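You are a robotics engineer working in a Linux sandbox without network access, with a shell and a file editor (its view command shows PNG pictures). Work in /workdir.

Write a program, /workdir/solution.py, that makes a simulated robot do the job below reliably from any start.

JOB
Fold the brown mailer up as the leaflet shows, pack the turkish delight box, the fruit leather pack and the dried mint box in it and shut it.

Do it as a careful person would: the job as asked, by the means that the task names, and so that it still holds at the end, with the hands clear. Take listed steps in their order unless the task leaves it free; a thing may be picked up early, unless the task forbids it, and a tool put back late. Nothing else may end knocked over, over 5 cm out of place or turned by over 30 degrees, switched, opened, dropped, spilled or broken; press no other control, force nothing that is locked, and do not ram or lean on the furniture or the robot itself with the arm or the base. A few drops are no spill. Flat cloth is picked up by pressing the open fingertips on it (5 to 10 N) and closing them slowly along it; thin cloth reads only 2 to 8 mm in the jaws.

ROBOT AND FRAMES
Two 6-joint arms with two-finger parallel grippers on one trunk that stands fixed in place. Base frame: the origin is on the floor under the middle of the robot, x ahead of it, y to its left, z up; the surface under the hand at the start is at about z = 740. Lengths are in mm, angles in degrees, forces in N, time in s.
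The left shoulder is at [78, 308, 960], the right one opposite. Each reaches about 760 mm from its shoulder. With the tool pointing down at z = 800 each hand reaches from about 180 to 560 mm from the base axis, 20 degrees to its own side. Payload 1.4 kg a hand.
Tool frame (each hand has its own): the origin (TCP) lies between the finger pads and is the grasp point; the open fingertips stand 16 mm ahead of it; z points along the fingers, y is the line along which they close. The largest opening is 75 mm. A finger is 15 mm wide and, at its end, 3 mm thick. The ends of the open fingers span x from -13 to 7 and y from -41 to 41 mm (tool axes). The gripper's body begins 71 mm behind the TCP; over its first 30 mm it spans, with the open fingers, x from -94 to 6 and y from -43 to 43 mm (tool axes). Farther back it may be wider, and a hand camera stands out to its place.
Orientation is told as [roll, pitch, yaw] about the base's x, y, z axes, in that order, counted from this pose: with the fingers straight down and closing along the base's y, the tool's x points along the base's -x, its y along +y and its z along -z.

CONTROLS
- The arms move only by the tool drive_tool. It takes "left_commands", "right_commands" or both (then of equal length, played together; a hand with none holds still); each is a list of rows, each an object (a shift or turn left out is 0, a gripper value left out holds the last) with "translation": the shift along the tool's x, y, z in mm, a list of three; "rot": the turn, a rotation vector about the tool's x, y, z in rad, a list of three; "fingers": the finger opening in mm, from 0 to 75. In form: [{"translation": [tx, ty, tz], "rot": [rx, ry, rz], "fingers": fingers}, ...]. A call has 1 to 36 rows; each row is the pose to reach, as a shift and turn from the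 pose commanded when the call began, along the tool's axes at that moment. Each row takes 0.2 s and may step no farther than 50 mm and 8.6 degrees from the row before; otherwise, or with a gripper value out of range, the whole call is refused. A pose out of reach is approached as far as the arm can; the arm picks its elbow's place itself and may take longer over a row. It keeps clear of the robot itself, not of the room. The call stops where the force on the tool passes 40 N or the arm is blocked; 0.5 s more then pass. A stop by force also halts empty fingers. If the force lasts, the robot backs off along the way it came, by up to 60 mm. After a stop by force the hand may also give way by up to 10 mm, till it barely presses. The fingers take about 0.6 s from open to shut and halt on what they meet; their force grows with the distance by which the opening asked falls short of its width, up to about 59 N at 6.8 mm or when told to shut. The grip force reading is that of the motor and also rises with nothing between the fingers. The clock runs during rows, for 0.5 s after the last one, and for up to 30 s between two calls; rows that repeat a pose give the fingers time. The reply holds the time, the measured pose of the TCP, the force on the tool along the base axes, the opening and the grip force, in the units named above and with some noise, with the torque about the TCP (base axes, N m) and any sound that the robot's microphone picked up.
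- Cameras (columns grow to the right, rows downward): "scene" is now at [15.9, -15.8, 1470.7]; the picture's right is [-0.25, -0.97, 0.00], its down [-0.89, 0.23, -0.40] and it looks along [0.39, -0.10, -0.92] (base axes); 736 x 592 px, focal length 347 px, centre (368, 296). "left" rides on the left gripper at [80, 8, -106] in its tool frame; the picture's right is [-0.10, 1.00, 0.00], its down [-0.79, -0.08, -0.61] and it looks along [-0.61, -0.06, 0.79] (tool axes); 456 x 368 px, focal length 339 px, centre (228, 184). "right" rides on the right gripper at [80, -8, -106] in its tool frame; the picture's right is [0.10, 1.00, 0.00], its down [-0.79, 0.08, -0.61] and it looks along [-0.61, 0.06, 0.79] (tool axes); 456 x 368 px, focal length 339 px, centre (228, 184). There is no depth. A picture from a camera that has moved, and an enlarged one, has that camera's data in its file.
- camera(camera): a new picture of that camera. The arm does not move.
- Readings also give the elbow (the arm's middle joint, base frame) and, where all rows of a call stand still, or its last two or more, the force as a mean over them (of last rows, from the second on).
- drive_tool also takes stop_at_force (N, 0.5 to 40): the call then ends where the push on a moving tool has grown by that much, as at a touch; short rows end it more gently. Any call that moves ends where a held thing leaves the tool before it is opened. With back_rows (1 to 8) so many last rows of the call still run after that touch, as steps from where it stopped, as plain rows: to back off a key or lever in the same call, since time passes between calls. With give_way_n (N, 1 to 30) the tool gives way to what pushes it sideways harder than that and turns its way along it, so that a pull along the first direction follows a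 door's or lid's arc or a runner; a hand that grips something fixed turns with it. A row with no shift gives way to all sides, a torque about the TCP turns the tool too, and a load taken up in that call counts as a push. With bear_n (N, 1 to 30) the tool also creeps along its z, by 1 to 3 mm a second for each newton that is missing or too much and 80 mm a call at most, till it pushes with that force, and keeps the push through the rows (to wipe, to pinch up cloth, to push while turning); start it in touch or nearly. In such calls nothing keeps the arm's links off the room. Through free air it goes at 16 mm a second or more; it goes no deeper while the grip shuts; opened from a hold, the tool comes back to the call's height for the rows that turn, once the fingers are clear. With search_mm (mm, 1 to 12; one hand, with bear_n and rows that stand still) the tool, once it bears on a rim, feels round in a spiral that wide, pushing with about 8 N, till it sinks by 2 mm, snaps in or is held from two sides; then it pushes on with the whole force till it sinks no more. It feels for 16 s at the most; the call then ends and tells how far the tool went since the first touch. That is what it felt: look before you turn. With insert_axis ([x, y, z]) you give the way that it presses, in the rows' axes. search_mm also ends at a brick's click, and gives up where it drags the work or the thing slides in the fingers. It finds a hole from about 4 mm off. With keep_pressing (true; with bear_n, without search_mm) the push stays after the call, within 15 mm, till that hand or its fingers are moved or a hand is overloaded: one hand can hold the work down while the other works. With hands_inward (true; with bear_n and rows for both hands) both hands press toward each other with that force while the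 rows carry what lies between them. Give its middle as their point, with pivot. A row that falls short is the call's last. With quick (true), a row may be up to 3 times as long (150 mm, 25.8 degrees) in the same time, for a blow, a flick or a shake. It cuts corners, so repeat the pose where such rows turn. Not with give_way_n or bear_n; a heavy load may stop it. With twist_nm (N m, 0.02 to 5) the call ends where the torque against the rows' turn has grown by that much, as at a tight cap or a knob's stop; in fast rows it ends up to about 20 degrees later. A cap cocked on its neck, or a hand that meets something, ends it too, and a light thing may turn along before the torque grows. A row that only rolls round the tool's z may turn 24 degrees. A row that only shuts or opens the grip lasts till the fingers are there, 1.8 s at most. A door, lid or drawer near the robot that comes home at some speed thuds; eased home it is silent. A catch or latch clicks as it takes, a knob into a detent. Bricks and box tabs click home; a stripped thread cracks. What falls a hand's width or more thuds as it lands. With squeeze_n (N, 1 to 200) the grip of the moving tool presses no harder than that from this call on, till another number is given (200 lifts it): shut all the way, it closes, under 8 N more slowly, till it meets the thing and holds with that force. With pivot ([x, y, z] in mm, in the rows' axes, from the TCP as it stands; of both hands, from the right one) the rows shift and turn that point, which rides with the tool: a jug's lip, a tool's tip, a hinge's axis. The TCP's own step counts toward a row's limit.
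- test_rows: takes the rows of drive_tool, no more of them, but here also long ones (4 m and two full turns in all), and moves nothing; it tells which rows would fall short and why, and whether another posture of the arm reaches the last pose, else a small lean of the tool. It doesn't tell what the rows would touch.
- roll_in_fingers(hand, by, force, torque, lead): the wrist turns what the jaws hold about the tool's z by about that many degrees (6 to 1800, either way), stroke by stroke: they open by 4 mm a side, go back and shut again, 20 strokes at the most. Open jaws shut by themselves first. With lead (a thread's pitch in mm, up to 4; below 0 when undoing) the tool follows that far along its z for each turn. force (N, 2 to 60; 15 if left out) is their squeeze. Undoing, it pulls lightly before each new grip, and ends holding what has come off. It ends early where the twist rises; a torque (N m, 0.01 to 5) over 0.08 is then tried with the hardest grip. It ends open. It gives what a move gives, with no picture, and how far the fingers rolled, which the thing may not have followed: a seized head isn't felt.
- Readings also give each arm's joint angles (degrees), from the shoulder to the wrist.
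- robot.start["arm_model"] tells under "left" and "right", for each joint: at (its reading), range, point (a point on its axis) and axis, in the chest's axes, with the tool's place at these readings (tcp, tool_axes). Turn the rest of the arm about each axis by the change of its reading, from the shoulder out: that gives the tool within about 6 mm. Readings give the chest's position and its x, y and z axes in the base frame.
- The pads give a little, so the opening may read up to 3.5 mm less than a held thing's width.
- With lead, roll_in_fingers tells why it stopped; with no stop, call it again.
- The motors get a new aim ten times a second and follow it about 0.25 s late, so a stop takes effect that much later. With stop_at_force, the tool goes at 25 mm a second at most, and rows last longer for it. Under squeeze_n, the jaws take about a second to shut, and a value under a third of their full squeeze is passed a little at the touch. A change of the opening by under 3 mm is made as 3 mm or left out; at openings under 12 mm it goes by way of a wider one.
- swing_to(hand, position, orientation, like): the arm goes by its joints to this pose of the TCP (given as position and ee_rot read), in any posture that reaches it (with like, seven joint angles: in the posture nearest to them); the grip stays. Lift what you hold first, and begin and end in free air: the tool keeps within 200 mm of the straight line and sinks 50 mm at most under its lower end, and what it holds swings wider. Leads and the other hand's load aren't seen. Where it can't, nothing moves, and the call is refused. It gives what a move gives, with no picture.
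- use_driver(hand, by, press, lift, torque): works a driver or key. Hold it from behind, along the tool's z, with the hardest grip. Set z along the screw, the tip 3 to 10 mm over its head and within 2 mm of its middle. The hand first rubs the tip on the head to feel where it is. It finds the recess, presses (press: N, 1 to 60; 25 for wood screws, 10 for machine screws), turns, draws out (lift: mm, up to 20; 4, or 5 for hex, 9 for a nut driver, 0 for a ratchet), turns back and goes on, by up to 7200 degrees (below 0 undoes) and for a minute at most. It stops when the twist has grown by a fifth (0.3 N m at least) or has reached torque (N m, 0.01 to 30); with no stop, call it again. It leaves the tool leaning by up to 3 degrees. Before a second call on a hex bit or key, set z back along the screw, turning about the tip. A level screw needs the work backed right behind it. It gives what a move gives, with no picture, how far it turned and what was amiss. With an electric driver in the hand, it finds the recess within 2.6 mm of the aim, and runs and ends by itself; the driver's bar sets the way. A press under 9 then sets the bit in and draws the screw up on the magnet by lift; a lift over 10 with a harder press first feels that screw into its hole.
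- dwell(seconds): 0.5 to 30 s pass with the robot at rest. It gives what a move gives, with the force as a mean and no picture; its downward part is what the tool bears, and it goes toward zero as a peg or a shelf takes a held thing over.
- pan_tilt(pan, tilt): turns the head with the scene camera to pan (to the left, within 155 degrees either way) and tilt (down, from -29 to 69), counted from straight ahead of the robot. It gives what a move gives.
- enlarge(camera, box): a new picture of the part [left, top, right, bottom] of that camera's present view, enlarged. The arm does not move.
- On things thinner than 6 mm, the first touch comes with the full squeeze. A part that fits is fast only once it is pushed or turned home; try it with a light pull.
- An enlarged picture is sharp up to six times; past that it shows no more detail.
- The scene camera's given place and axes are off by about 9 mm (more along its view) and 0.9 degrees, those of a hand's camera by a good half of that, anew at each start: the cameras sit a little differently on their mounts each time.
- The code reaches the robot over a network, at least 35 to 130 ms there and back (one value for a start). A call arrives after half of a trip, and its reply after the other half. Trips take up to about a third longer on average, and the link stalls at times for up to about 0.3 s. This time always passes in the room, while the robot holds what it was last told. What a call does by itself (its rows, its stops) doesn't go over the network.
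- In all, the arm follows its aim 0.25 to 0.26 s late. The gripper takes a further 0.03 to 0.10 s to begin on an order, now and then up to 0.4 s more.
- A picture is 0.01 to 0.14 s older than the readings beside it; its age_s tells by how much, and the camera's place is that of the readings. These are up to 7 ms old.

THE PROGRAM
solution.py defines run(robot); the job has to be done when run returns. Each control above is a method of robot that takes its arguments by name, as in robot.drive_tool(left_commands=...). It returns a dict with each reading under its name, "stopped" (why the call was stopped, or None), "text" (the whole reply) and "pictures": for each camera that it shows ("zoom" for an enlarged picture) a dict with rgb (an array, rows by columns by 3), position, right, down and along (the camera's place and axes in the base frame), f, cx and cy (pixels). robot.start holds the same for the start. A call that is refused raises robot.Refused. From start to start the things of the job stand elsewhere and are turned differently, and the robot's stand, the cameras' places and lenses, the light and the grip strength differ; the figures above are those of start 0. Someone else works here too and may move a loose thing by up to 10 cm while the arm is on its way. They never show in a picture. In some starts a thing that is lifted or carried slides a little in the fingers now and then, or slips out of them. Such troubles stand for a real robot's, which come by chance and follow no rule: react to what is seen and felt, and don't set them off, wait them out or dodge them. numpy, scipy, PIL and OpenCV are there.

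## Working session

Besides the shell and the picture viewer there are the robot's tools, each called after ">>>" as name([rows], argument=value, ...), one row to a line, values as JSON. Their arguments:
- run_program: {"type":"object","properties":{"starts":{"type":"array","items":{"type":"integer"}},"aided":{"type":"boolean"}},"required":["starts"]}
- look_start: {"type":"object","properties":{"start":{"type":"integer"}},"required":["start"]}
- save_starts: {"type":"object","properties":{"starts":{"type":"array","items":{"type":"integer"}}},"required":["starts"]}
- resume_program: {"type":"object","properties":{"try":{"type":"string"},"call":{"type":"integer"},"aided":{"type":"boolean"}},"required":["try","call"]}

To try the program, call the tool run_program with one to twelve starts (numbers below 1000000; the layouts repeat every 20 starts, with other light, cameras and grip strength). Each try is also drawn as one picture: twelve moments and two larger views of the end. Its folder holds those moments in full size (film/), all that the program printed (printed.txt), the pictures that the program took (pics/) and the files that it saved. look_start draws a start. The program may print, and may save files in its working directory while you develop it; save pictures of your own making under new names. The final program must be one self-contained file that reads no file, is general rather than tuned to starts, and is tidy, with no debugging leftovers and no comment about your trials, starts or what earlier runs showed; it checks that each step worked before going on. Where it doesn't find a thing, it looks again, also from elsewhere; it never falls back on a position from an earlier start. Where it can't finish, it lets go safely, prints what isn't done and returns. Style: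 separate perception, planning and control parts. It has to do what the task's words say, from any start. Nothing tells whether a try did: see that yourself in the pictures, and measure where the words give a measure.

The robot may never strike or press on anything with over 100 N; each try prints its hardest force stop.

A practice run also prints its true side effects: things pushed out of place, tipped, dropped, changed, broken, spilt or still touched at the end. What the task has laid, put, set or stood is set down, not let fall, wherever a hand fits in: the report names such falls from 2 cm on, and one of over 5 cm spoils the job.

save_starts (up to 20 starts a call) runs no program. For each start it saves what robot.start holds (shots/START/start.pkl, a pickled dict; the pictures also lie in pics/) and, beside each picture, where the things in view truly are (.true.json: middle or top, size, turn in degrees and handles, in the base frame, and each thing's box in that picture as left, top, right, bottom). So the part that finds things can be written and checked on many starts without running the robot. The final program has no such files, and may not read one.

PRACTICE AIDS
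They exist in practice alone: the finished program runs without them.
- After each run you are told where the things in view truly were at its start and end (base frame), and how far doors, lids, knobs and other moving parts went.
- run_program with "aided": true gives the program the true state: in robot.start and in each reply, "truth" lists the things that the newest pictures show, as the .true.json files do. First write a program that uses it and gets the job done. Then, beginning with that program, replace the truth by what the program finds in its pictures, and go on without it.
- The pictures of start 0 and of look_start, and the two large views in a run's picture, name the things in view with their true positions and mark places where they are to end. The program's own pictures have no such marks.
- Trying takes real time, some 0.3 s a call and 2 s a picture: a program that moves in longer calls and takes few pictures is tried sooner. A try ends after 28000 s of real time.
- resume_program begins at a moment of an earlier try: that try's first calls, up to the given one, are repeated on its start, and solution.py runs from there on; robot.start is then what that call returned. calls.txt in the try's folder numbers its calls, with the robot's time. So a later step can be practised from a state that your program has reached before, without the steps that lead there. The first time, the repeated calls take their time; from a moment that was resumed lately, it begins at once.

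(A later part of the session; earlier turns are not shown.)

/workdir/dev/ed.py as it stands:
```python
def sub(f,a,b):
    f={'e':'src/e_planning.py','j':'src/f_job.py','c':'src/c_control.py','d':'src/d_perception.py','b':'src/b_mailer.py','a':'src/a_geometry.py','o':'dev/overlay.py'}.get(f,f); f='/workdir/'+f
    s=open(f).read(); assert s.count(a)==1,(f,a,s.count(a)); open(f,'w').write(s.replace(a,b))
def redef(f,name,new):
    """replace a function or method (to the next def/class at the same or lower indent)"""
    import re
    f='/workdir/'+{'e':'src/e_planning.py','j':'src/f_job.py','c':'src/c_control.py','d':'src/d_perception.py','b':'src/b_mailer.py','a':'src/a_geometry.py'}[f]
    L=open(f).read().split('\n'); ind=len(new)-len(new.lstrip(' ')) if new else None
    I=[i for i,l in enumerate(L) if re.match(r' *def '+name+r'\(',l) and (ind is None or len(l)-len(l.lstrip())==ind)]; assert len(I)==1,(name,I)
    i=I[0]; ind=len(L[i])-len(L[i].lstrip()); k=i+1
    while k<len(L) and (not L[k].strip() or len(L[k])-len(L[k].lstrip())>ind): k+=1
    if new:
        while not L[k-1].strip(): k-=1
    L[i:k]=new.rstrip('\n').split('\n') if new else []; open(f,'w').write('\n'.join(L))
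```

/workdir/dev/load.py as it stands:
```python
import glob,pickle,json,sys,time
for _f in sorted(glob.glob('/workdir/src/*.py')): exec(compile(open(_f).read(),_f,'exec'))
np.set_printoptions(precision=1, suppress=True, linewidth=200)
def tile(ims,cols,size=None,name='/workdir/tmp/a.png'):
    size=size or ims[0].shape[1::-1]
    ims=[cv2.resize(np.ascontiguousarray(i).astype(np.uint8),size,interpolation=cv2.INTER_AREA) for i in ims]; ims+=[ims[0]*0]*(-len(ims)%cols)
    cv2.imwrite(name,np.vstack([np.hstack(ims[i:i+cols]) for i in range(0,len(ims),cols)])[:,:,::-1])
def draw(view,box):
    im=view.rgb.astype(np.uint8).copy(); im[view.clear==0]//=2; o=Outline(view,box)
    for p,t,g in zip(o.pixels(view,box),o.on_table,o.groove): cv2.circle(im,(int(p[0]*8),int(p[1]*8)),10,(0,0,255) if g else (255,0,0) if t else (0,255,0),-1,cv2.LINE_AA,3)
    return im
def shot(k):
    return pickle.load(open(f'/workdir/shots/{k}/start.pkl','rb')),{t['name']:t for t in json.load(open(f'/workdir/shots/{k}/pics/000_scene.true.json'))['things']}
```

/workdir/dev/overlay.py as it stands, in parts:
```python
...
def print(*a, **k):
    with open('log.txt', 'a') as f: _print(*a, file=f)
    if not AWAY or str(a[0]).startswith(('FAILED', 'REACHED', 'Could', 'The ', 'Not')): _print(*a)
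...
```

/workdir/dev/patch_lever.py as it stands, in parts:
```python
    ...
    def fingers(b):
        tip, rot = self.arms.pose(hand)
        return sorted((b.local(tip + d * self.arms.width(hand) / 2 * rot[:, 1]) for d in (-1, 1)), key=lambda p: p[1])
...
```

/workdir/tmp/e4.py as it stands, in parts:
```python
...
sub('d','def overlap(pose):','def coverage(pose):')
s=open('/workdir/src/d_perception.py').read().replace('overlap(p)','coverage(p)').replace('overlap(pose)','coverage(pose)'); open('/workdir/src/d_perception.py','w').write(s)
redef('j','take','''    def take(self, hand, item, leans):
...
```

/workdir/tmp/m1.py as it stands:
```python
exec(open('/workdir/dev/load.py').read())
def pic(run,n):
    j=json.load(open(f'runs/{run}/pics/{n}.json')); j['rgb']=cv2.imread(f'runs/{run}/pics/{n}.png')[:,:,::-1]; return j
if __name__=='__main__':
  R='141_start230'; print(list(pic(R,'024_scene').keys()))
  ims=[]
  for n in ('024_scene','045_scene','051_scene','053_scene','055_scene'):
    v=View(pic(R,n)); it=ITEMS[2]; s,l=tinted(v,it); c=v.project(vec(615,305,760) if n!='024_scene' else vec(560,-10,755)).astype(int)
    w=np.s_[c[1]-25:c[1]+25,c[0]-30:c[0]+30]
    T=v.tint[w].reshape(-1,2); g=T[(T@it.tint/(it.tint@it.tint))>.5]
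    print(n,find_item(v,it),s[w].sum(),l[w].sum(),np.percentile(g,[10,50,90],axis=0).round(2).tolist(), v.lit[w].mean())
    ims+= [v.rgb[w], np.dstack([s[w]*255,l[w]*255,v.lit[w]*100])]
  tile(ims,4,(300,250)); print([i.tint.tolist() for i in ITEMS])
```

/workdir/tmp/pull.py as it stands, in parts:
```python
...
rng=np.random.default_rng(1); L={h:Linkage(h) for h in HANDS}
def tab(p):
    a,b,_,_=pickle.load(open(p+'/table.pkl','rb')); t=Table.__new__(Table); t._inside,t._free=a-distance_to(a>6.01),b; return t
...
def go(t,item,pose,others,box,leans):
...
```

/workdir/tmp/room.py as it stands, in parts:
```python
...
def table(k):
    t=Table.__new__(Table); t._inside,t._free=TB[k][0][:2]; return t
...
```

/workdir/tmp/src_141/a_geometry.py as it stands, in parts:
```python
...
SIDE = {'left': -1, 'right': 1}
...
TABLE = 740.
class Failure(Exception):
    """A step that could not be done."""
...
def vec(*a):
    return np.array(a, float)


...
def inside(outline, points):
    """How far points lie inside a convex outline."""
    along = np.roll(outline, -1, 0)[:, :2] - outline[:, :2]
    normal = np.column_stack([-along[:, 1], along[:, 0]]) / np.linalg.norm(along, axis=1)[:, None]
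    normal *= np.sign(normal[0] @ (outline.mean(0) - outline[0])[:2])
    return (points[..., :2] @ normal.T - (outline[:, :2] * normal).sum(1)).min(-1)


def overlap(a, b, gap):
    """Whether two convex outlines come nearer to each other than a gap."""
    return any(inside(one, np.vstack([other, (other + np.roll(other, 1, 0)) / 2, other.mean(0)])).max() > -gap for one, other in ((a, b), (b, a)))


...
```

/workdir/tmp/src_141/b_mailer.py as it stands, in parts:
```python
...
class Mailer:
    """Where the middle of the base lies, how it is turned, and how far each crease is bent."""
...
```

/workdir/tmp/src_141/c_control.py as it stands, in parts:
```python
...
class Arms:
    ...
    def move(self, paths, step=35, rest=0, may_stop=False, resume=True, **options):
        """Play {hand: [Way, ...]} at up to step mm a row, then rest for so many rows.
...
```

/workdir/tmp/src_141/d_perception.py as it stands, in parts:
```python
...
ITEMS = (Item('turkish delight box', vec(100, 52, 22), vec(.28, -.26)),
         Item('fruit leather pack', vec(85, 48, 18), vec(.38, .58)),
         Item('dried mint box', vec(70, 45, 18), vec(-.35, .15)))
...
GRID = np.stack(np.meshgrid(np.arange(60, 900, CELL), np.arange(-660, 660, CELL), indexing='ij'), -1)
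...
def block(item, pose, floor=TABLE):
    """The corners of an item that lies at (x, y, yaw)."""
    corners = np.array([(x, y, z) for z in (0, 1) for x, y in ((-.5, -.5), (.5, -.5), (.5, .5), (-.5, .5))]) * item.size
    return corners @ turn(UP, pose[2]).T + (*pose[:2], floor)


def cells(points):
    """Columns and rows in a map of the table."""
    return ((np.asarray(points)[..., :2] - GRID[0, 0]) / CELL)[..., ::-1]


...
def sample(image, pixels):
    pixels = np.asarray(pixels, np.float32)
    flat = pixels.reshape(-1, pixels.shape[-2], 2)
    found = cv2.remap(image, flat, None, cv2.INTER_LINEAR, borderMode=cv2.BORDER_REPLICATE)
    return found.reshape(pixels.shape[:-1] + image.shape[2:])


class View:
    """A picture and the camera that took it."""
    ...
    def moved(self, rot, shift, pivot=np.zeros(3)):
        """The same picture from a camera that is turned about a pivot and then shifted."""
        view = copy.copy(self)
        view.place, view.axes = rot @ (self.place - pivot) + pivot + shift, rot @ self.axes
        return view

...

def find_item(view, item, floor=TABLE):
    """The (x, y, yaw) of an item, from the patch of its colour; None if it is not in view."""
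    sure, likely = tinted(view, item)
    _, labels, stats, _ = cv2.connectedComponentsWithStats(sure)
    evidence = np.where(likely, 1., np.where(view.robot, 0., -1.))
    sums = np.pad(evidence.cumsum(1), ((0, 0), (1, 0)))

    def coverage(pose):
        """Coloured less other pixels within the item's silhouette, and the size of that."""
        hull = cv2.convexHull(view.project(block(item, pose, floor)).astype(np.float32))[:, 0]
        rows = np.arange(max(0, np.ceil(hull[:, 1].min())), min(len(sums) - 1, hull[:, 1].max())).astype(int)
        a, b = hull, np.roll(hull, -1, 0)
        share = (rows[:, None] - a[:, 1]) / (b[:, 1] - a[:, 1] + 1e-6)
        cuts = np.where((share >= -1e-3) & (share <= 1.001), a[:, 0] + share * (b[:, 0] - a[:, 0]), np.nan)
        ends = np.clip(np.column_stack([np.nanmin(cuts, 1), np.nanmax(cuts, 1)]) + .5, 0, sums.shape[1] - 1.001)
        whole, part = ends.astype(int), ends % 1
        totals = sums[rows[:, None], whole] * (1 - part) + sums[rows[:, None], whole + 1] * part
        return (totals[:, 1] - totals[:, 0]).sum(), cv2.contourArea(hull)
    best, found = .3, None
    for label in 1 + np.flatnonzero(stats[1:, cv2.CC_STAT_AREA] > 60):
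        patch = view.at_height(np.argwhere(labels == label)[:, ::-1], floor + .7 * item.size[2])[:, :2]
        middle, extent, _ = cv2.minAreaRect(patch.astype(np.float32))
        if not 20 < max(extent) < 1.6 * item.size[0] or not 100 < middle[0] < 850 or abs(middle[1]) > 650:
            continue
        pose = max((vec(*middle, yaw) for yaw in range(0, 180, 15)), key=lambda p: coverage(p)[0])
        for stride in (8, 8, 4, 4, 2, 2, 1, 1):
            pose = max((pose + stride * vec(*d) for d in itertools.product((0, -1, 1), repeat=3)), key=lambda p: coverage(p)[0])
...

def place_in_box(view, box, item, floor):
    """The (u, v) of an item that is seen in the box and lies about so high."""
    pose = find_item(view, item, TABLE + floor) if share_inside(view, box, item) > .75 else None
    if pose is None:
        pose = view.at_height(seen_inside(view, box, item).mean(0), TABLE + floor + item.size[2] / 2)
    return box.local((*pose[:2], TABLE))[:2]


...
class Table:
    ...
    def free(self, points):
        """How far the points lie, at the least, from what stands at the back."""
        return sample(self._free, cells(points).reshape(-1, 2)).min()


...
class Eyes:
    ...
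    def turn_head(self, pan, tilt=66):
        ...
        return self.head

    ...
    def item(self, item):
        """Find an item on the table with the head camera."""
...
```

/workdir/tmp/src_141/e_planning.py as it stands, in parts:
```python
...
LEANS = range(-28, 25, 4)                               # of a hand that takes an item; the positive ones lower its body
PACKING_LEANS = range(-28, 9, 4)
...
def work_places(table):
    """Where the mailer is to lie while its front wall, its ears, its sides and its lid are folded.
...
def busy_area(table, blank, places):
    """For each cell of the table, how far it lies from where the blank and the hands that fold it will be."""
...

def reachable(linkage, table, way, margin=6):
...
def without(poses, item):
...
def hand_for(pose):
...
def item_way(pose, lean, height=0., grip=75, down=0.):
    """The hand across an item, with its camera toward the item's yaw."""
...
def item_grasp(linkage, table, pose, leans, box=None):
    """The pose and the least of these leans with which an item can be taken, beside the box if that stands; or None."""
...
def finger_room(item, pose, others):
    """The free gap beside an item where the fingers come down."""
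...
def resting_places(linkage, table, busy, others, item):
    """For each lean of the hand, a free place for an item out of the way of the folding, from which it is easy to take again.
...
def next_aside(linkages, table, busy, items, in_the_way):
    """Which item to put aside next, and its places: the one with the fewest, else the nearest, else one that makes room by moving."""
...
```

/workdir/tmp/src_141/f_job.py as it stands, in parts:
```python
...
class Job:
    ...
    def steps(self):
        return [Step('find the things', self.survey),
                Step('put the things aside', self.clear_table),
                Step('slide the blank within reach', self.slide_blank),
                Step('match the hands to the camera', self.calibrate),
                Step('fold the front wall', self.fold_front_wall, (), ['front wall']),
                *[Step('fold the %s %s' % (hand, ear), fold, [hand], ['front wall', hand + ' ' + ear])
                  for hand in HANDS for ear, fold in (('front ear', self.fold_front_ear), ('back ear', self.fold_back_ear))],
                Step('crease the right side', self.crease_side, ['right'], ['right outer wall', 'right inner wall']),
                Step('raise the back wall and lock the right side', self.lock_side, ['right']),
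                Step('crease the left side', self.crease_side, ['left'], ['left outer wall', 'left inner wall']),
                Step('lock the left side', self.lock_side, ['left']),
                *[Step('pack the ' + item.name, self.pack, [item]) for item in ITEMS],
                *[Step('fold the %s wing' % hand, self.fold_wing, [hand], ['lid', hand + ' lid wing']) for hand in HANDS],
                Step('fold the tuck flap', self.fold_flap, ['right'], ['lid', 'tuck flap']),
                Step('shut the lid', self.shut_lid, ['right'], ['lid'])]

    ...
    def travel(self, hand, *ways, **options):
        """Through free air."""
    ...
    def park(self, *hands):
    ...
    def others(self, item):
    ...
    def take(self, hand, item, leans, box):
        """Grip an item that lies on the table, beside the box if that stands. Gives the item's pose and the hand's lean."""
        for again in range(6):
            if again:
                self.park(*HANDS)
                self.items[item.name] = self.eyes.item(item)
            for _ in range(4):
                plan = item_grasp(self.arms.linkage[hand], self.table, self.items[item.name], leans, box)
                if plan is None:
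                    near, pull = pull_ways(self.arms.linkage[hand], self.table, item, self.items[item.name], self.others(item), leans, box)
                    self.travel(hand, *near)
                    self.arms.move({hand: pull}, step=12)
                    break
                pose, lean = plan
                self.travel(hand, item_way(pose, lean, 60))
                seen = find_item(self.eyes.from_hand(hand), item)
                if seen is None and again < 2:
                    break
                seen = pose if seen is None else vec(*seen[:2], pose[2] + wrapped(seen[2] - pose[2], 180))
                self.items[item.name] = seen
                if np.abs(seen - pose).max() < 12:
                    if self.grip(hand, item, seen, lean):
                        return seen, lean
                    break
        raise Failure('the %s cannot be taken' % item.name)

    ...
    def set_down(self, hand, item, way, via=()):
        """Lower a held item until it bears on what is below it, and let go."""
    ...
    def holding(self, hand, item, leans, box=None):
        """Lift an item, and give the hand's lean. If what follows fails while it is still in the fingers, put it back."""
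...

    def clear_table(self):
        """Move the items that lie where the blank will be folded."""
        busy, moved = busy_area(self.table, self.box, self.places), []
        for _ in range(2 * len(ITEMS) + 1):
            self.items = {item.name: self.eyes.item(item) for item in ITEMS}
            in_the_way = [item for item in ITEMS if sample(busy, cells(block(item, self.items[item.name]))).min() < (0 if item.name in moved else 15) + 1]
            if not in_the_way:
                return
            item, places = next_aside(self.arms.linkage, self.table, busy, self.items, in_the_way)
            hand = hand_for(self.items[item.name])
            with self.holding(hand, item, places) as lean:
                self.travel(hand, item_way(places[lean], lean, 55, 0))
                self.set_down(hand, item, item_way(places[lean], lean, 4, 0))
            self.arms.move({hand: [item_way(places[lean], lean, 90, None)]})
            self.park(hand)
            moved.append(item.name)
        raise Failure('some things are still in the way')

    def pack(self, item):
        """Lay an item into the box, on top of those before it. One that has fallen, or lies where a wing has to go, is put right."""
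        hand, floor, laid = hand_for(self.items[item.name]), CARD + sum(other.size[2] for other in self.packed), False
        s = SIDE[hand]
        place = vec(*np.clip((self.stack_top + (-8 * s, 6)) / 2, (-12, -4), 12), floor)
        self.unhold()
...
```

```bash
cd /workdir; cat > tmp/aside.py <<'E'
exec(open('/workdir/tmp/pull.py').read().split("box=Mailer")[0])
import re
def gap(a,b):
    lo,hi=-1,150
    for _ in range(8):
        m=(lo+hi)/2
        if overlap(a[:4],b[:4],m): hi=m
        else: lo=m
    return round(lo)
def setup(d):
    t=tab(d); T=open(d+'/log.txt').read().split('\n')
    nums=lambda l:[float(x) for x in re.findall(r'-?\d+\.\d*',l)]
    box=Mailer(*nums([l for l in T if 'head' in l][0])[-3:])
    p=np.array(nums([l for l in T if 'places' in l][0])[12:]).reshape(3,3)
    return t,box,{i.name:q for i,q in zip(ITEMS,p)}
def sim(t,box,items):
    items=dict(items); P=work_places(t); busy,moved=busy_area(t,box,P),[]; out=[]
    for _ in range(7):
        way=[i for i in ITEMS if sample(busy,cells(block(i,items[i.name]))).min()<(0 if i.name in moved else 15)+1]
        if not way: return out,items
        try: item,places=next_aside(L,t,busy,items,way)
        except Failure as e: return out+[str(e)],items
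        h=hand_for(items[item.name]); plan=item_grasp(L[h],t,items[item.name],places)
        lean=plan[1] if plan else min(places,key=abs); p=items[item.name]=places[lean]; moved.append(item.name); c=block(item,p)
        out.append(f"{item.name[:5]}{'' if plan else ' PULL'} n{len(places)} l{lean} {p.astype(int)} gap {min(gap(c,block(o,items[o.name])) for o in ITEMS if o is not item)} edge {t.inside(c):.0f} clr {sample(busy,cells(c)).min():.0f}")
    return out+['still'],items
runs={}
for p in sorted(glob.glob('runs/1[234]*/table.pkl')): runs.setdefault(int(p.split('start')[1][:-10])%20,[]).append(p[:-10])
if __name__=='__main__':
  for k in sorted(runs):
    for d in runs[k][-2:] if k==10 else runs[k][-1:]:
        t0=time.time(); print(d[5:],' | '.join(sim(*setup(d))[0]),f'{time.time()-t0:.0f}s',flush=True)
E
python tmp/aside.py
```

```text
140_start200 dried n14 l0 [405 405  90] gap 149 edge 150 clr 62 | fruit n14 l0 [315 420  90] gap 43 edge 128 clr 70 | turki n14 l0 [495 375  90] gap 41 edge 169 clr 57 5s
133_start141 dried n14 l0 [405 375  90] gap 149 edge 148 clr 72 | fruit n14 l-12 [315 375  90] gap 43 edge 57 clr 64 | turki PULL n14 l0 [495 375  90] gap 41 edge 209 clr 57 5s
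140_start202 dried n14 l0 [405 375  90] gap 149 edge 200 clr 72 | fruit n14 l0 [315 375  90] gap 43 edge 109 clr 64 | turki PULL n14 l0 [495 375  90] gap 41 edge 287 clr 57 5s
140_start203 fruit n14 l0 [495 390  90] gap 77 edge 324 clr 55 | turki n14 l0 [405 495 120] gap 32 edge 220 clr 63 | dried n14 l0 [300 480 120] gap 50 edge 122 clr 62 4s
140_start204 turki n14 l0 [465 420 120] gap 136 edge 280 clr 55 | dried n14 l0 [360 495 120] gap 32 edge 189 clr 78 | fruit n14 l-12 [555 450 120] gap 43 edge 375 clr 113 4s
133_start145 turki n14 l0 [405 375  90] gap 73 edge 149 clr 57 | dried n14 l0 [315 375  90] gap 41 edge 62 clr 72 | fruit n14 l0 [510 375  90] gap 54 edge 256 clr 66 8s
133_start146 dried n14 l0 [405 375  90] gap 149 edge 140 clr 72 | turki n14 l-12 [315 375  90] gap 41 edge 47 clr 57 | fruit n14 l-24 [495 375  90] gap 43 edge 164 clr 64 6s
140_start207 turki n14 l0 [450 405  90] gap 31 edge 234 clr 87 | fruit n14 l-12 [330 435 120] gap 31 edge 102 clr 118 3s
133_start148 dried n14 l0 [405 375  90] gap 149 edge 152 clr 72 | fruit PULL n14 l0 [315 375  90] gap 43 edge 61 clr 64 | turki n14 l-12 [495 375  90] gap 41 edge 169 clr 57 5s
133_start149 fruit n14 l0 [405 420  90] gap 149 edge 219 clr 70 | turki n14 l0 [300 420  90] gap 54 edge 112 clr 62 | dried n14 l0 [495 375  90] gap 43 edge 306 clr 68 4s
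129_start130 turki PULL n4 l-16 [570 150 180] gap 18 edge 104 clr 24 | dried PULL n4 l-16 [600 330 210] gap 13 edge 25 clr 114 12s
140_start210 turki PULL n4 l-16 [570 150 180] gap 23 edge 104 clr 24 | dried PULL n3 l-20 [615 330 210] gap 8 edge 35 clr 126 13s
140_start211 fruit n14 l0 [405 375  90] gap 145 edge 147 clr 64 | dried n14 l0 [315 375  90] gap 43 edge 58 clr 72 | turki n14 l-12 [510 375  90] gap 54 edge 250 clr 59 7s
140_start212 turki n14 l0 [450 480  90] gap 149 edge 110 clr 56 | fruit n14 l0 [330 480 120] gap 47 edge 109 clr 55 | dried n14 l0 [540 390  90] gap 41 edge 217 clr 58 5s
133_start153 dried n14 l0 [405 375  90] gap 149 edge 184 clr 72 | turki n14 l0 [315 375  90] gap 41 edge 91 clr 57 | fruit n14 l-28 [495 375  90] gap 43 edge 273 clr 64 6s
140_start214 dried n14 l16 [495 405  90] gap 48 edge 319 clr 60 | turki n14 l0 [405 495 120] gap 24 edge 216 clr 63 | fruit n14 l0 [300 480 120] gap 48 edge 114 clr 55 5s
133_start155 dried n14 l0 [405 405  90] gap 149 edge 138 clr 62 | fruit n14 l-16 [495 375  90] gap 43 edge 160 clr 64 | turki n14 l-16 [300 420 120] gap 34 edge 62 clr 56 4s
140_start216 fruit n14 l0 [405 420  90] gap 85 edge 164 clr 70 | dried n14 l0 [315 405  90] gap 43 edge 150 clr 62 | turki n14 l0 [510 375  90] gap 54 edge 205 clr 59 4s
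140_start217 dried n14 l0 [405 375  90] gap 148 edge 100 clr 72 | fruit n14 l-24 [495 375  90] gap 43 edge 189 clr 64 2s
133_start158 dried n14 l0 [405 375  90] gap 49 edge 184 clr 72 | turki n14 l0 [315 375  90] gap 41 edge 91 clr 57 | fruit n14 l0 [495 375  90] gap 43 edge 216 clr 64 6s
140_start219 dried n14 l16 [405 420  90] gap 17 edge 251 clr 77 | fruit n14 l0 [315 420  90] gap 43 edge 158 clr 70 | turki n14 l0 [495 375  90] gap 41 edge 334 clr 60 5s
```

```bash
cd /workdir; cat > tmp/a10.py <<'E'
__name__='x'
exec(open('/workdir/tmp/aside.py').read())
for d in runs[10][-2:]:
    t,box,items=setup(d); P=work_places(t); busy=busy_area(t,box,P); print(items)
    im=np.zeros(GRID.shape[:2]+(3,),np.uint8); im[t._inside>0]=(200,180,140); im[(t._free<0)&(t._inside>0)]=(90,90,90); im[(busy<12)&(t._inside>0)]=(150,110,70)
    im=cv2.resize(im,None,fx=4,fy=4,interpolation=cv2.INTER_NEAREST)
    for it,c in zip(ITEMS,((255,100,180),(255,120,0),(0,160,0))): cv2.fillConvexPoly(im,np.round(cells(block(it,items[it.name])[:4])*4).astype(np.int32),c)
    it=ITEMS[2]; lk=L['left']; rows=[]
    for x,y,yaw in itertools.product(range(240,730,15),range(90,540,15),range(-90,270,30)):
        pose=vec(x,y,yaw); c=block(it,pose)
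        if sample(busy,cells(c)).min()>12 and min(t.inside(c)-10,t.free(c))>5:
            ls=[l for l in (-28,-20,-12) if all(reachable(lk,t,item_way(pose,l,h),8) for h in (0,70))]
            if ls:
                cv2.circle(im,tuple(np.round(cells(pose)*4).astype(int).tolist()),3,(0,0,255),-1)
                rows.append((gap(c,block(ITEMS[1],items[ITEMS[1].name])),x,y,yaw,round(t.inside(c)),round(float(sample(busy,cells(c)).min())),ls))
    for r in sorted(rows,reverse=True)[:25]: print(r)
cv2.imwrite('tmp/v.png',im[::-1,::-1,::-1])
E
python tmp/a10.py
```

```text
{'turkish delight box': array([689.3,  39. ,  88. ]), 'fruit leather pack': array([556.9, 240.7,  79. ]), 'dried mint box': array([579.2, -30.4, 145. ])}
(62, 555, 105, 180, 138, 20, [-28, -20])
(60, 600, 105, 180, 170, 14, [-28])
(59, 585, 105, 180, 159, 14, [-28, -20])
(59, 570, 105, 180, 149, 17, [-28, -20])
(57, 615, 105, 180, 180, 15, [-28])
(54, 615, 90, 150, 192, 20, [-28])
(54, 600, 90, 150, 181, 17, [-28])
(51, 645, 360, 210, 35, 168, [-28])
(50, 600, 120, 210, 169, 16, [-28])
(49, 615, 120, 180, 170, 30, [-28])
(48, 585, 120, 180, 149, 30, [-28, -20])
(47, 555, 120, 180, 128, 24, [-28, -20, -12])
(46, 630, 120, 180, 180, 35, [-28])
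(46, 615, 105, 150, 181, 35, [-28])
(46, 600, 120, 180, 159, 30, [-28])
(45, 630, 120, 150, 182, 52, [-28])
(44, 570, 120, 180, 138, 31, [-28, -20])
(43, 585, 105, 150, 160, 17, [-28, -20])
(41, 600, 105, 150, 171, 28, [-28])
(39, 540, 120, 90, 117, 17, [-28, -20, -12])
(38, 585, 120, 210, 158, 15, [-28])
(37, 645, 345, 210, 46, 159, [-28])
(37, 555, 120, 90, 128, 17, [-28, -20])
(36, 630, 135, 150, 173, 67, [-28])
(36, 615, 150, 210, 158, 49, [-28])
{'turkish delight box': array([695.4,  45.6,  86. ]), 'fruit leather pack': array([561.3, 246.2,  77. ]), 'dried mint box': array([587.7, -26.9, 144. ])}
(66, 555, 105, 180, 138, 20, [-28, -20])
(64, 600, 105, 180, 170, 14, [-28])
(63, 570, 105, 180, 149, 17, [-28, -20])
(61, 615, 105, 180, 181, 15, [-28])
(60, 600, 90, 150, 182, 17, [-28])
(60, 585, 105, 180, 159, 14, [-28, -20])
(54, 615, 90, 150, 194, 20, [-28])
(53, 585, 120, 180, 149, 30, [-28, -20])
(52, 600, 120, 210, 169, 16, [-28])
(52, 555, 120, 180, 128, 24, [-28, -20, -12])
(51, 630, 120, 180, 183, 35, [-28])
(51, 615, 120, 180, 172, 30, [-28])
(50, 600, 120, 180, 160, 30, [-28])
(49, 570, 120, 180, 138, 31, [-28, -20])
(47, 645, 360, 210, 35, 168, [-28])
(47, 600, 105, 150, 173, 28, [-28])
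(47, 585, 105, 150, 161, 17, [-28, -20])
(46, 615, 105, 150, 184, 35, [-28])
(44, 630, 120, 150, 184, 52, [-28])
(44, 540, 120, 90, 117, 17, [-28, -20, -12])
(43, 555, 120, 90, 128, 17, [-28, -20])
(42, 555, 120, 150, 129, 15, [-28, -20, -12])
(41, 570, 120, 150, 140, 20, [-28, -20])
(40, 630, 135, 150, 173, 67, [-28])
(40, 615, 135, 180, 162, 45, [-28])
```

View /workdir/tmp/v.png

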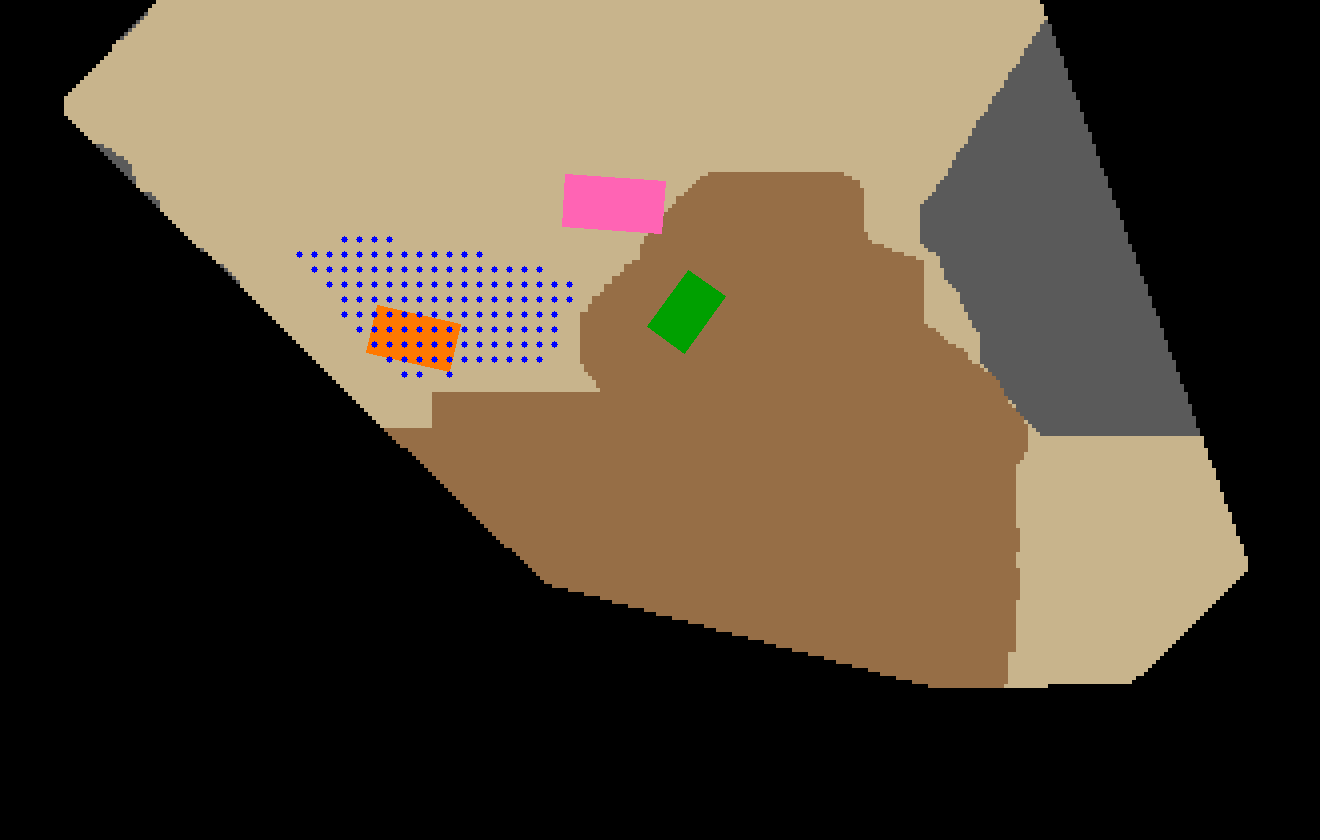

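```bash
cd /workdir; python - <<'E'
exec(open('dev/ed.py').read())
redef('e','resting_places','''def resting_places(linkage, table, busy, others, item):
    """For each lean of the hand, a free place for an item out of the way of the folding, from which it is easy to take again.

    others gives the poses of the other items by name. Those that are packed before this one keep room for the fingers.
    Narrow gaps are taken only where there are no wider ones."""
    s, options, places = SIDE[linkage.hand], [], {}
    blocks = [block(other, others[other.name]) for other in ITEMS if other.name in others]
    earlier = [other for other in itertools.takewhile(lambda other: other is not item, ITEMS) if other.name in others]
    for x, y, yaw in itertools.product(range(240, 700, 15), range(150, 540, 15), range(-90, 270, 30)):
        pose = vec(x, -s * y, -s * yaw)
        corners = block(item, pose)
        clear, edge = sample(busy, cells(corners)).min(), min(table.inside(corners) - 10, table.free(corners))
        if clear > 12 and edge > 5:
            options.append((min(clear, 55) + min(edge, 35) - .03 * np.hypot(x - 400, y - 380) - .02 * abs(yaw - 90), pose, corners))
    for room, gap in ((40, 30), (30, 30), (20, 20), (18, 6)):
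        for _, pose, corners in sorted(options, key=lambda option: -option[0]):
            if (any(overlap(corners[:4], other[:4], gap) for other in blocks) or finger_room(item, pose, blocks) < room
                    or any(finger_room(other, others[other.name], [corners]) < room for other in earlier)):
                continue
            leans = [lean for lean in LEANS if lean not in places and all(reachable(linkage, table, item_way(pose, lean, height), 8) for height in (0, 70))]
            if leans and item_grasp(linkage, table, pose, PACKING_LEANS):
                places.update(dict.fromkeys(leans, pose))
            if len(places) == len(LEANS):
                break
        if places:
            break
    return places
''')
E
python tmp/aside.py
```

```text
140_start200 dried n14 l0 [405 405  90] gap 149 edge 150 clr 62 | fruit n14 l0 [315 420  90] gap 43 edge 128 clr 70 | turki n14 l0 [495 375  90] gap 41 edge 169 clr 57 4s
133_start141 dried n14 l0 [405 375  90] gap 149 edge 148 clr 72 | fruit n14 l-12 [315 375  90] gap 43 edge 57 clr 64 | turki PULL n14 l0 [495 375  90] gap 41 edge 209 clr 57 4s
140_start202 dried n14 l0 [405 375  90] gap 149 edge 200 clr 72 | fruit n14 l0 [315 375  90] gap 43 edge 109 clr 64 | turki PULL n14 l0 [495 375  90] gap 41 edge 287 clr 57 4s
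140_start203 fruit n14 l0 [495 390  90] gap 77 edge 324 clr 55 | turki n14 l0 [405 495 120] gap 32 edge 220 clr 63 | dried n14 l0 [300 480 120] gap 50 edge 122 clr 62 4s
140_start204 turki n14 l0 [465 420 120] gap 136 edge 280 clr 55 | dried n14 l0 [360 495 120] gap 32 edge 189 clr 78 | fruit n14 l-12 [555 450 120] gap 43 edge 375 clr 113 4s
133_start145 turki n14 l0 [405 375  90] gap 73 edge 149 clr 57 | dried n14 l0 [315 375  90] gap 41 edge 62 clr 72 | fruit n14 l0 [495 375  90] gap 40 edge 241 clr 64 4s
133_start146 dried n14 l0 [405 375  90] gap 149 edge 140 clr 72 | turki n14 l-12 [315 375  90] gap 41 edge 47 clr 57 | fruit n14 l-24 [495 375  90] gap 43 edge 164 clr 64 3s
140_start207 turki n14 l0 [450 405  90] gap 31 edge 234 clr 87 | fruit n14 l-12 [330 435 120] gap 31 edge 102 clr 118 1s
133_start148 dried n14 l0 [405 375  90] gap 149 edge 152 clr 72 | fruit PULL n14 l0 [315 375  90] gap 43 edge 61 clr 64 | turki n14 l-12 [495 375  90] gap 41 edge 169 clr 57 3s
133_start149 fruit n14 l0 [405 420  90] gap 149 edge 219 clr 70 | turki n14 l0 [315 420  90] gap 40 edge 127 clr 62 | dried n14 l0 [495 375  90] gap 43 edge 306 clr 68 3s
129_start130 dried PULL n2 l-24 [630 345 210] gap 34 edge 35 clr 147 | turki PULL n1 l-28 [615 150 210] gap 33 edge 151 clr 36 3s
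140_start210 dried PULL n1 l-28 [645 345 210] gap 32 edge 46 clr 159 | turki PULL n1 l-28 [615 150 210] gap 32 edge 152 clr 36 4s
140_start211 fruit n14 l0 [405 375  90] gap 145 edge 147 clr 64 | dried n14 l0 [315 375  90] gap 43 edge 58 clr 72 | turki n14 l-12 [495 375  90] gap 40 edge 235 clr 57 4s
140_start212 turki n14 l0 [450 480  90] gap 149 edge 110 clr 56 | fruit n14 l0 [540 390  90] gap 40 edge 210 clr 56 | dried n14 l0 [330 480 120] gap 55 edge 116 clr 62 3s
133_start153 dried n14 l0 [405 375  90] gap 149 edge 184 clr 72 | turki n14 l0 [315 375  90] gap 41 edge 91 clr 57 | fruit n14 l-28 [495 375  90] gap 43 edge 273 clr 64 4s
140_start214 dried n14 l16 [495 405  90] gap 48 edge 319 clr 60 | turki n14 l0 [390 495 120] gap 35 edge 200 clr 63 | fruit n14 l0 [285 480 120] gap 48 edge 99 clr 55 4s
133_start155 dried n14 l0 [405 405  90] gap 149 edge 138 clr 62 | fruit n14 l-16 [495 375  90] gap 43 edge 160 clr 64 | turki n14 l-16 [300 420 120] gap 34 edge 62 clr 56 4s
140_start216 fruit n14 l0 [405 420  90] gap 85 edge 164 clr 70 | dried n14 l0 [315 405  90] gap 43 edge 150 clr 62 | turki n14 l0 [495 375  90] gap 40 edge 204 clr 57 5s
140_start217 dried n14 l0 [405 375  90] gap 148 edge 100 clr 72 | fruit n14 l-24 [495 375  90] gap 43 edge 189 clr 64 2s
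133_start158 dried n14 l0 [405 375  90] gap 49 edge 184 clr 72 | turki n14 l0 [315 375  90] gap 41 edge 91 clr 57 | fruit n14 l0 [495 375  90] gap 43 edge 216 clr 64 4s
140_start219 dried n14 l16 [420 435  90] gap 33 edge 268 clr 92 | fruit n14 l0 [330 420  90] gap 43 edge 173 clr 70 | turki n14 l0 [510 375  90] gap 41 edge 349 clr 67 4s
```

```bash
cd /workdir; cat > tmp/m2.py <<'E'
exec(open('/workdir/tmp/m1.py').read().split("if __name__")[0])
import inspect
src=open('/workdir/src/d_perception.py').read()
s=src[src.index('def find_item'):src.index('def place_in_box')].replace('best, found = .3, None','best, found = -9, None').replace('return found','return found,round(best,2)').replace('> 60','> AREA')
R='141_start230'
for AREA in (60,25):
  exec(s)
  for n in ('024_scene','045_scene','047_scene','049_scene','051_scene','053_scene','055_scene','057_scene'):
    v=View(pic(R,n)); print(AREA,n,[find_item(v,it) for it in ITEMS])
E
python tmp/m2.py
```

```text
60 024_scene [(array([661.1,  35.4,  89. ]), np.float64(0.75)), (array([535.8, 236.3,  76. ]), np.float64(0.66)), (array([522. ,   3.4, 146. ]), np.float64(0.61))]
60 045_scene [(array([661.1,  35.3,  89. ]), np.float64(0.77)), (array([537.3, 236.9,  79. ]), np.float64(0.7)), (None, -9)]
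60 047_scene [(array([661.1,  35.3,  89. ]), np.float64(0.77)), (array([537.3, 236.9,  79. ]), np.float64(0.7)), (None, -9)]
60 049_scene [(array([661.1,  35.3,  89. ]), np.float64(0.76)), (array([537.3, 236.9,  79. ]), np.float64(0.71)), (None, -9)]
60 051_scene [(array([669.1,  26.9,  88. ]), np.float64(0.81)), (array([539.8, 229.7,  78. ]), np.float64(0.75)), (array([608.3, 297.8,  34. ]), np.float64(0.25))]
60 053_scene [(array([665.7,  42.6,  88. ]), np.float64(0.81)), (array([539.7, 245.8,  77. ]), np.float64(0.73)), (None, -9)]
60 055_scene [(array([663. ,  34.7,  90. ]), np.float64(0.75)), (array([538. , 236.6,  79. ]), np.float64(0.78)), (None, -9)]
60 057_scene [(array([663.8,  34.1,  89. ]), np.float64(0.81)), (array([537.2, 237. ,  79. ]), np.float64(0.7)), (None, -9)]
25 024_scene [(array([661.1,  35.4,  89. ]), np.float64(0.75)), (array([535.8, 236.3,  76. ]), np.float64(0.66)), (array([522. ,   3.4, 146. ]), np.float64(0.61))]
25 045_scene [(array([661.1,  35.3,  89. ]), np.float64(0.77)), (array([537.3, 236.9,  79. ]), np.float64(0.7)), (None, -9)]
25 047_scene [(array([661.1,  35.3,  89. ]), np.float64(0.77)), (array([537.3, 236.9,  79. ]), np.float64(0.7)), (None, -9)]
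25 049_scene [(array([661.1,  35.3,  89. ]), np.float64(0.76)), (array([537.3, 236.9,  79. ]), np.float64(0.71)), (None, -9)]
25 051_scene [(array([669.1,  26.9,  88. ]), np.float64(0.81)), (array([539.8, 229.7,  78. ]), np.float64(0.75)), (array([608.3, 297.8,  34. ]), np.float64(0.25))]
25 053_scene [(array([665.7,  42.6,  88. ]), np.float64(0.81)), (array([539.7, 245.8,  77. ]), np.float64(0.73)), (None, -9)]
25 055_scene [(array([663. ,  34.7,  90. ]), np.float64(0.75)), (array([538. , 236.6,  79. ]), np.float64(0.78)), (None, -9)]
25 057_scene [(array([663.8,  34.1,  89. ]), np.float64(0.81)), (array([537.2, 237. ,  79. ]), np.float64(0.7)), (None, -9)]
```

```bash
cd /workdir; python - <<'E'
exec(open('dev/ed.py').read())
sub('d','''def find_item(view, item, floor=TABLE):
    """The (x, y, yaw) of an item, from the patch of its colour; None if it is not in view."""''','''def find_item(view, item, floor=TABLE, least=.3):
    """The (x, y, yaw) of an item, from the patch of its colour; None if no patch fills its silhouette well enough."""''')
sub('d','best, found = .3, None','best, found = least, None')
redef('d','item','''    def item(self, item, table=None):
        """Find an item with the head camera. On a known table a poor fit will do at last, as of an item that lies tilted."""
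        views = []
        for pan, tilt in ((0, 66), (35, 60), (-35, 60), (0, 45)):
            views.append(self.turn_head(pan, tilt))
            pose = find_item(views[-1], item)
            if pose is not None:
                break
        else:
            fits = [find_item(view, item, least=0) for view in views if table]
            pose = next((fit for fit in fits if fit is not None and min(table.inside(fit), table.free(fit)) > 0), None)
        if tilt != 66:
            self.turn_head(0)
        if pose is None:
            raise Failure('the %s is not in view' % item.name)
        return pose
''')
sub('j','''                self.items[item.name] = self.eyes.item(item)
''','''                self.items[item.name] = self.eyes.item(item, self.table)
''')
redef('j','clear_table','''    def clear_table(self):
        """Move the items that lie where the blank will be folded. One that has come to lie on another is moved again."""
        busy, moved = busy_area(self.table, self.box, self.places), []

        def is_in_the_way(item):
            corners = block(item, self.items[item.name])
            return (sample(busy, cells(corners)).min() < (1 if item.name in moved else 16)
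                    or item.name in moved[-1:] and any(overlap(corners[:4], other[:4], 0) for other in self.others(item)))
        for _ in range(2 * len(ITEMS) + 1):
            self.items = {item.name: self.eyes.item(item, self.table) for item in ITEMS}
            in_the_way = list(filter(is_in_the_way, ITEMS))
            if not in_the_way:
                return
            item, places = next_aside(self.arms.linkage, self.table, busy, self.items, in_the_way)
            hand = hand_for(self.items[item.name])
            with self.holding(hand, item, places) as lean:
                self.travel(hand, item_way(places[lean], lean, 55, 0))
                self.set_down(hand, item, item_way(places[lean], lean, 4, 0))
            self.arms.move({hand: [item_way(places[lean], lean, 90, None)]})
            self.park(hand)
            moved.append(item.name)
        raise Failure('some things are still in the way')
''')
E
grep -n "eyes.item(" src/*.py dev/overlay.py
cat > tmp/a11.py <<'E'
__name__='x'
exec(open('/workdir/tmp/aside.py').read())
exec("def go"+open('/workdir/tmp/pull.py').read().split("def go")[1].split("t=tab(")[0])
B=Mailer(385,0,-90)
for d in runs[10][-2:]:
    t,box,items=setup(d); out,items=sim(t,box,items); print(out)
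    for trial in range(6):
        P={n:p+(rng.normal(0,12,3)*(1,1,.4) if trial else 0) for n,p in items.items()}
        print(trial,[ (P[i.name].astype(int),go(t,i,P[i.name],[block(o,P[o.name]) for o in ITEMS[k+1:]],B,PACKING_LEANS)) for k,i in enumerate(ITEMS)])
E
python tmp/a11.py
python - <<'E'
exec(open('/workdir/tmp/m1.py').read().split("if __name__")[0])
v=View(pic('141_start230','051_scene')); p=[find_item(v,i,least=0) for i in ITEMS]; print(p, overlap(block(ITEMS[2],p[2])[:4],block(ITEMS[1],p[1])[:4],0),[overlap(block(ITEMS[2],p[2])[:4],block(ITEMS[1],p[1])[:4],g) for g in (3,6,9,12)])
E
```

```text
src/f_job.py:232:                self.items[item.name] = self.eyes.item(item, self.table)
src/f_job.py:300:        self.items = {item.name: self.eyes.item(item) for item in ITEMS}
src/f_job.py:314:            self.items = {item.name: self.eyes.item(item, self.table) for item in ITEMS}
['dried PULL n2 l-24 [630 345 210] gap 34 edge 35 clr 147', 'turki PULL n1 l-28 [615 150 210] gap 33 edge 151 clr 36']
0 [(array([615, 150, 210]), (1, [(array([26., 97.]), 109, '0.6s')])), (array([556, 240,  79]), (0, [])), (array([630, 345, 210]), (0, []))]
1 [(array([619, 159, 211]), (1, [(array([ 0., 70.]), 106, '1.0s')])), (array([541, 251,  81]), (0, [])), (array([623, 351, 211]), (0, []))]
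2 [(array([618, 150, 212]), (1, [(array([  0., 100.]), 95, '0.8s')])), (array([548, 238,  76]), (0, [])), (array([637, 345, 208]), (0, []))]
3 [(array([605, 146, 210]), (2, [(array([35., 61.]), 133, '0.5s'), (array([ 0., 40.]), 108, '0.7s')])), (array([553, 256,  83]), (0, [])), (array([597, 322, 209]), (0, []))]
4 [(array([609, 152, 211]), (1, [(array([  0., 100.]), 86, '0.5s')])), (array([582, 227,  77]), (1, [(array([-39., -10.]), 54, '0.4s')])), (array([654, 352, 213]), (1, [(array([-28., -28.]), 49, '0.3s')]))]
5 [(array([608, 130, 210]), (1, [(array([18., 68.]), 130, '0.5s')])), (array([558, 225,  75]), (0, [])), (array([629, 333, 209]), (0, []))]
['dried PULL n1 l-28 [645 345 210] gap 32 edge 46 clr 159', 'turki PULL n1 l-28 [615 150 210] gap 32 edge 152 clr 36']
0 [(array([615, 150, 210]), (1, [(array([18., 68.]), 123, '0.5s')])), (array([561, 246,  77]), (0, [])), (array([645, 345, 210]), (0, []))]
1 [(array([616, 150, 207]), (1, [(array([  0., 100.]), 90, '0.5s')])), (array([568, 256,  78]), (0, [])), (array([635, 353, 207]), (0, []))]
2 [(array([625, 137, 214]), (9, [(array([10., 39.]), 156, '0.5s'), (array([10., 39.]), 138, '0.9s'), (array([-10., -39.]), 156, '1.1s'), (array([10., 39.]), 138, '1.1s')])), (array([561, 231,  75]), (0, [])), (array([645, 348, 205]), (0, []))]
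3 [(array([601, 152, 207]), (1, [(array([35., 61.]), 125, '0.9s')])), (array([564, 255,  69]), (0, [])), (array([648, 359, 208]), (0, []))]
4 [(array([605, 159, 211]), (2, [(array([35., 20.]), 151, '0.7s'), (array([-20.,  35.]), 117, '0.8s')])), (array([572, 242,  69]), (0, [])), (array([643, 339, 213]), (0, []))]
5 [(array([617, 130, 204]), (1, [(array([18., 68.]), 134, '0.7s')])), (array([571, 254,  73]), (0, [])), (array([644, 350, 212]), (0, []))]
[array([669.1,  26.9,  88. ]), array([539.8, 229.7,  78. ]), array([608.3, 297.8,  34. ])] False [False, False, False, False]
```

```bash
cd /workdir; cat > tmp/a12.py <<'E'
__name__='x'
exec(open('/workdir/tmp/aside.py').read())
for k in sorted(runs): t,box,items=setup(runs[k][-1]); print(k,[p.astype(int).tolist() for p in items.values()],box.pose.astype(int))
B=Mailer(385,0,-90)
for d in runs[10][-2:]:
    t,box,items=setup(d); P=work_places(t); busy=busy_area(t,box,P)
    for it in (ITEMS[0],ITEMS[2]):
        pl=resting_places(L['right'],t,busy,without(items,it),it); print(it.name,{l:p.astype(int).tolist() for l,p in pl.items()})
        p=pl[min(pl,key=abs)]; c=block(it,p); print(' edge',t.inside(c),'free',t.free(c),'clr',sample(busy,cells(c)).min(),'take now',item_grasp(L['right'],t,items[it.name],pl),'later',item_grasp(L['right'],t,p,PACKING_LEANS,B))
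    print([ (p,item_grasp(L['left'],t,vec(*p),PACKING_LEANS,B)) for p in ((570,150,180),(615,150,210),(630,330,210),(640,260,180))])
E
python tmp/a12.py
```

```text
0 [[462, 141, 22], [404, -10, 69], [293, 128, 59]] [ 322 -233  -83]
1 [[630, 0, 88], [520, 48, 124], [420, 209, 106]] [ 325 -111  -98]
2 [[601, 66, 99], [482, 129, 42], [356, 166, 172]] [ 330 -130 -107]
3 [[337, 326, 23], [279, 201, 69], [403, 164, 147]] [ 263 -138  -72]
4 [[342, 167, 44], [513, 38, 151], [503, 180, 163]] [ 312 -182 -127]
5 [[410, 260, 170], [534, 111, 78], [523, 266, 60]] [ 404 -169  -71]
6 [[539, 79, 127], [534, -20, -2], [325, 0, 153]] [ 410 -326 -126]
7 [[516, 267, 24], [568, 179, 10], [372, 331, 115]] [327 -30 -75]
8 [[562, 151, 39], [535, -7, 73], [446, 163, 123]] [ 382 -173 -112]
9 [[430, 103, 91], [312, 177, 9], [519, 131, 102]] [ 258 -158  -67]
10 [[695, 45, 86], [561, 246, 77], [587, -26, 144]] [ 305 -108 -142]
11 [[510, 46, 93], [397, 95, 0], [500, 154, 20]] [ 373 -189  -78]
12 [[379, 131, 160], [452, 11, 46], [505, 170, 42]] [ 246 -232 -111]
13 [[468, 87, 172], [591, 53, 170], [284, 57, 116]] [ 380 -193 -115]
14 [[487, 291, 175], [489, 109, 1], [219, 186, 61]] [ 286  -48 -115]
15 [[535, 48, -5], [448, -63, 88], [331, 80, -3]] [ 330 -297  -75]
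16 [[475, 227, 80], [282, 146, 64], [347, 15, 101]] [ 325 -270  -67]
17 [[624, 188, 166], [559, 41, 112], [382, 205, 0]] [ 467 -184  -87]
18 [[435, 221, 140], [495, 40, 60], [393, 101, 36]] [ 299 -236 -103]
19 [[502, 195, 132], [404, 312, 124], [243, 247, 36]] [269 -76 -86]
turkish delight box {4: [375, -465, -90], 8: [375, -465, -90], 12: [375, -465, -90], 16: [375, -465, -90], 20: [375, -465, -90], 24: [375, -465, -90], -28: [375, -465, -120], -24: [375, -465, -120], -20: [375, -465, -120], -16: [375, -465, -120], -12: [375, -465, -120], -8: [375, -465, -120], -4: [360, -465, -120], 0: [360, -465, -120]}
 edge 56.392647 free 52.5 clr 54.81745 take now None later (array([ 360., -465., -120.]), 0)
dried mint box {-4: [390, -450, -90], 0: [390, -450, -90], 4: [390, -450, -90], 8: [390, -450, -90], 12: [390, -450, -90], 16: [390, -450, -90], 20: [390, -450, -90], 24: [390, -450, -90], -28: [375, -450, -120], -24: [375, -450, -120], -20: [375, -450, -120], -16: [375, -450, -120], -12: [375, -450, -120], -8: [375, -450, -120]}
 edge 72.090904 free 47.5 clr 60.592453 take now None later (array([ 390., -450.,   90.]), 0)
[((570, 150, 180), None), ((615, 150, 210), None), ((630, 330, 210), (array([630., 330., 210.]), -24)), ((640, 260, 180), (array([640., 260., 180.]), -24))]
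turkish delight box {4: [375, -465, -90], 8: [375, -465, -90], 12: [375, -465, -90], 16: [375, -465, -90], 20: [375, -465, -90], 24: [375, -465, -90], -28: [375, -465, -120], -24: [375, -465, -120], -20: [375, -465, -120], -16: [375, -465, -120], -12: [375, -465, -120], -8: [375, -465, -120], -4: [360, -465, -120], 0: [360, -465, -120]}
 edge 57.37795 free 52.5 clr 57.24225 take now None later (array([ 360., -465., -120.]), 0)
dried mint box {-4: [390, -450, -90], 0: [390, -450, -90], 4: [390, -450, -90], 8: [390, -450, -90], 12: [390, -450, -90], 16: [390, -450, -90], 20: [390, -450, -90], 24: [390, -450, -90], -28: [375, -450, -120], -24: [375, -450, -120], -20: [375, -450, -120], -16: [375, -450, -120], -12: [375, -450, -120], -8: [375, -450, -120]}
 edge 73.54943 free 47.5 clr 64.476746 take now None later (array([ 390., -450.,   90.]), 0)
[((570, 150, 180), None), ((615, 150, 210), None), ((630, 330, 210), (array([630., 330., 210.]), -24)), ((640, 260, 180), (array([640., 260., 180.]), -24))]
```

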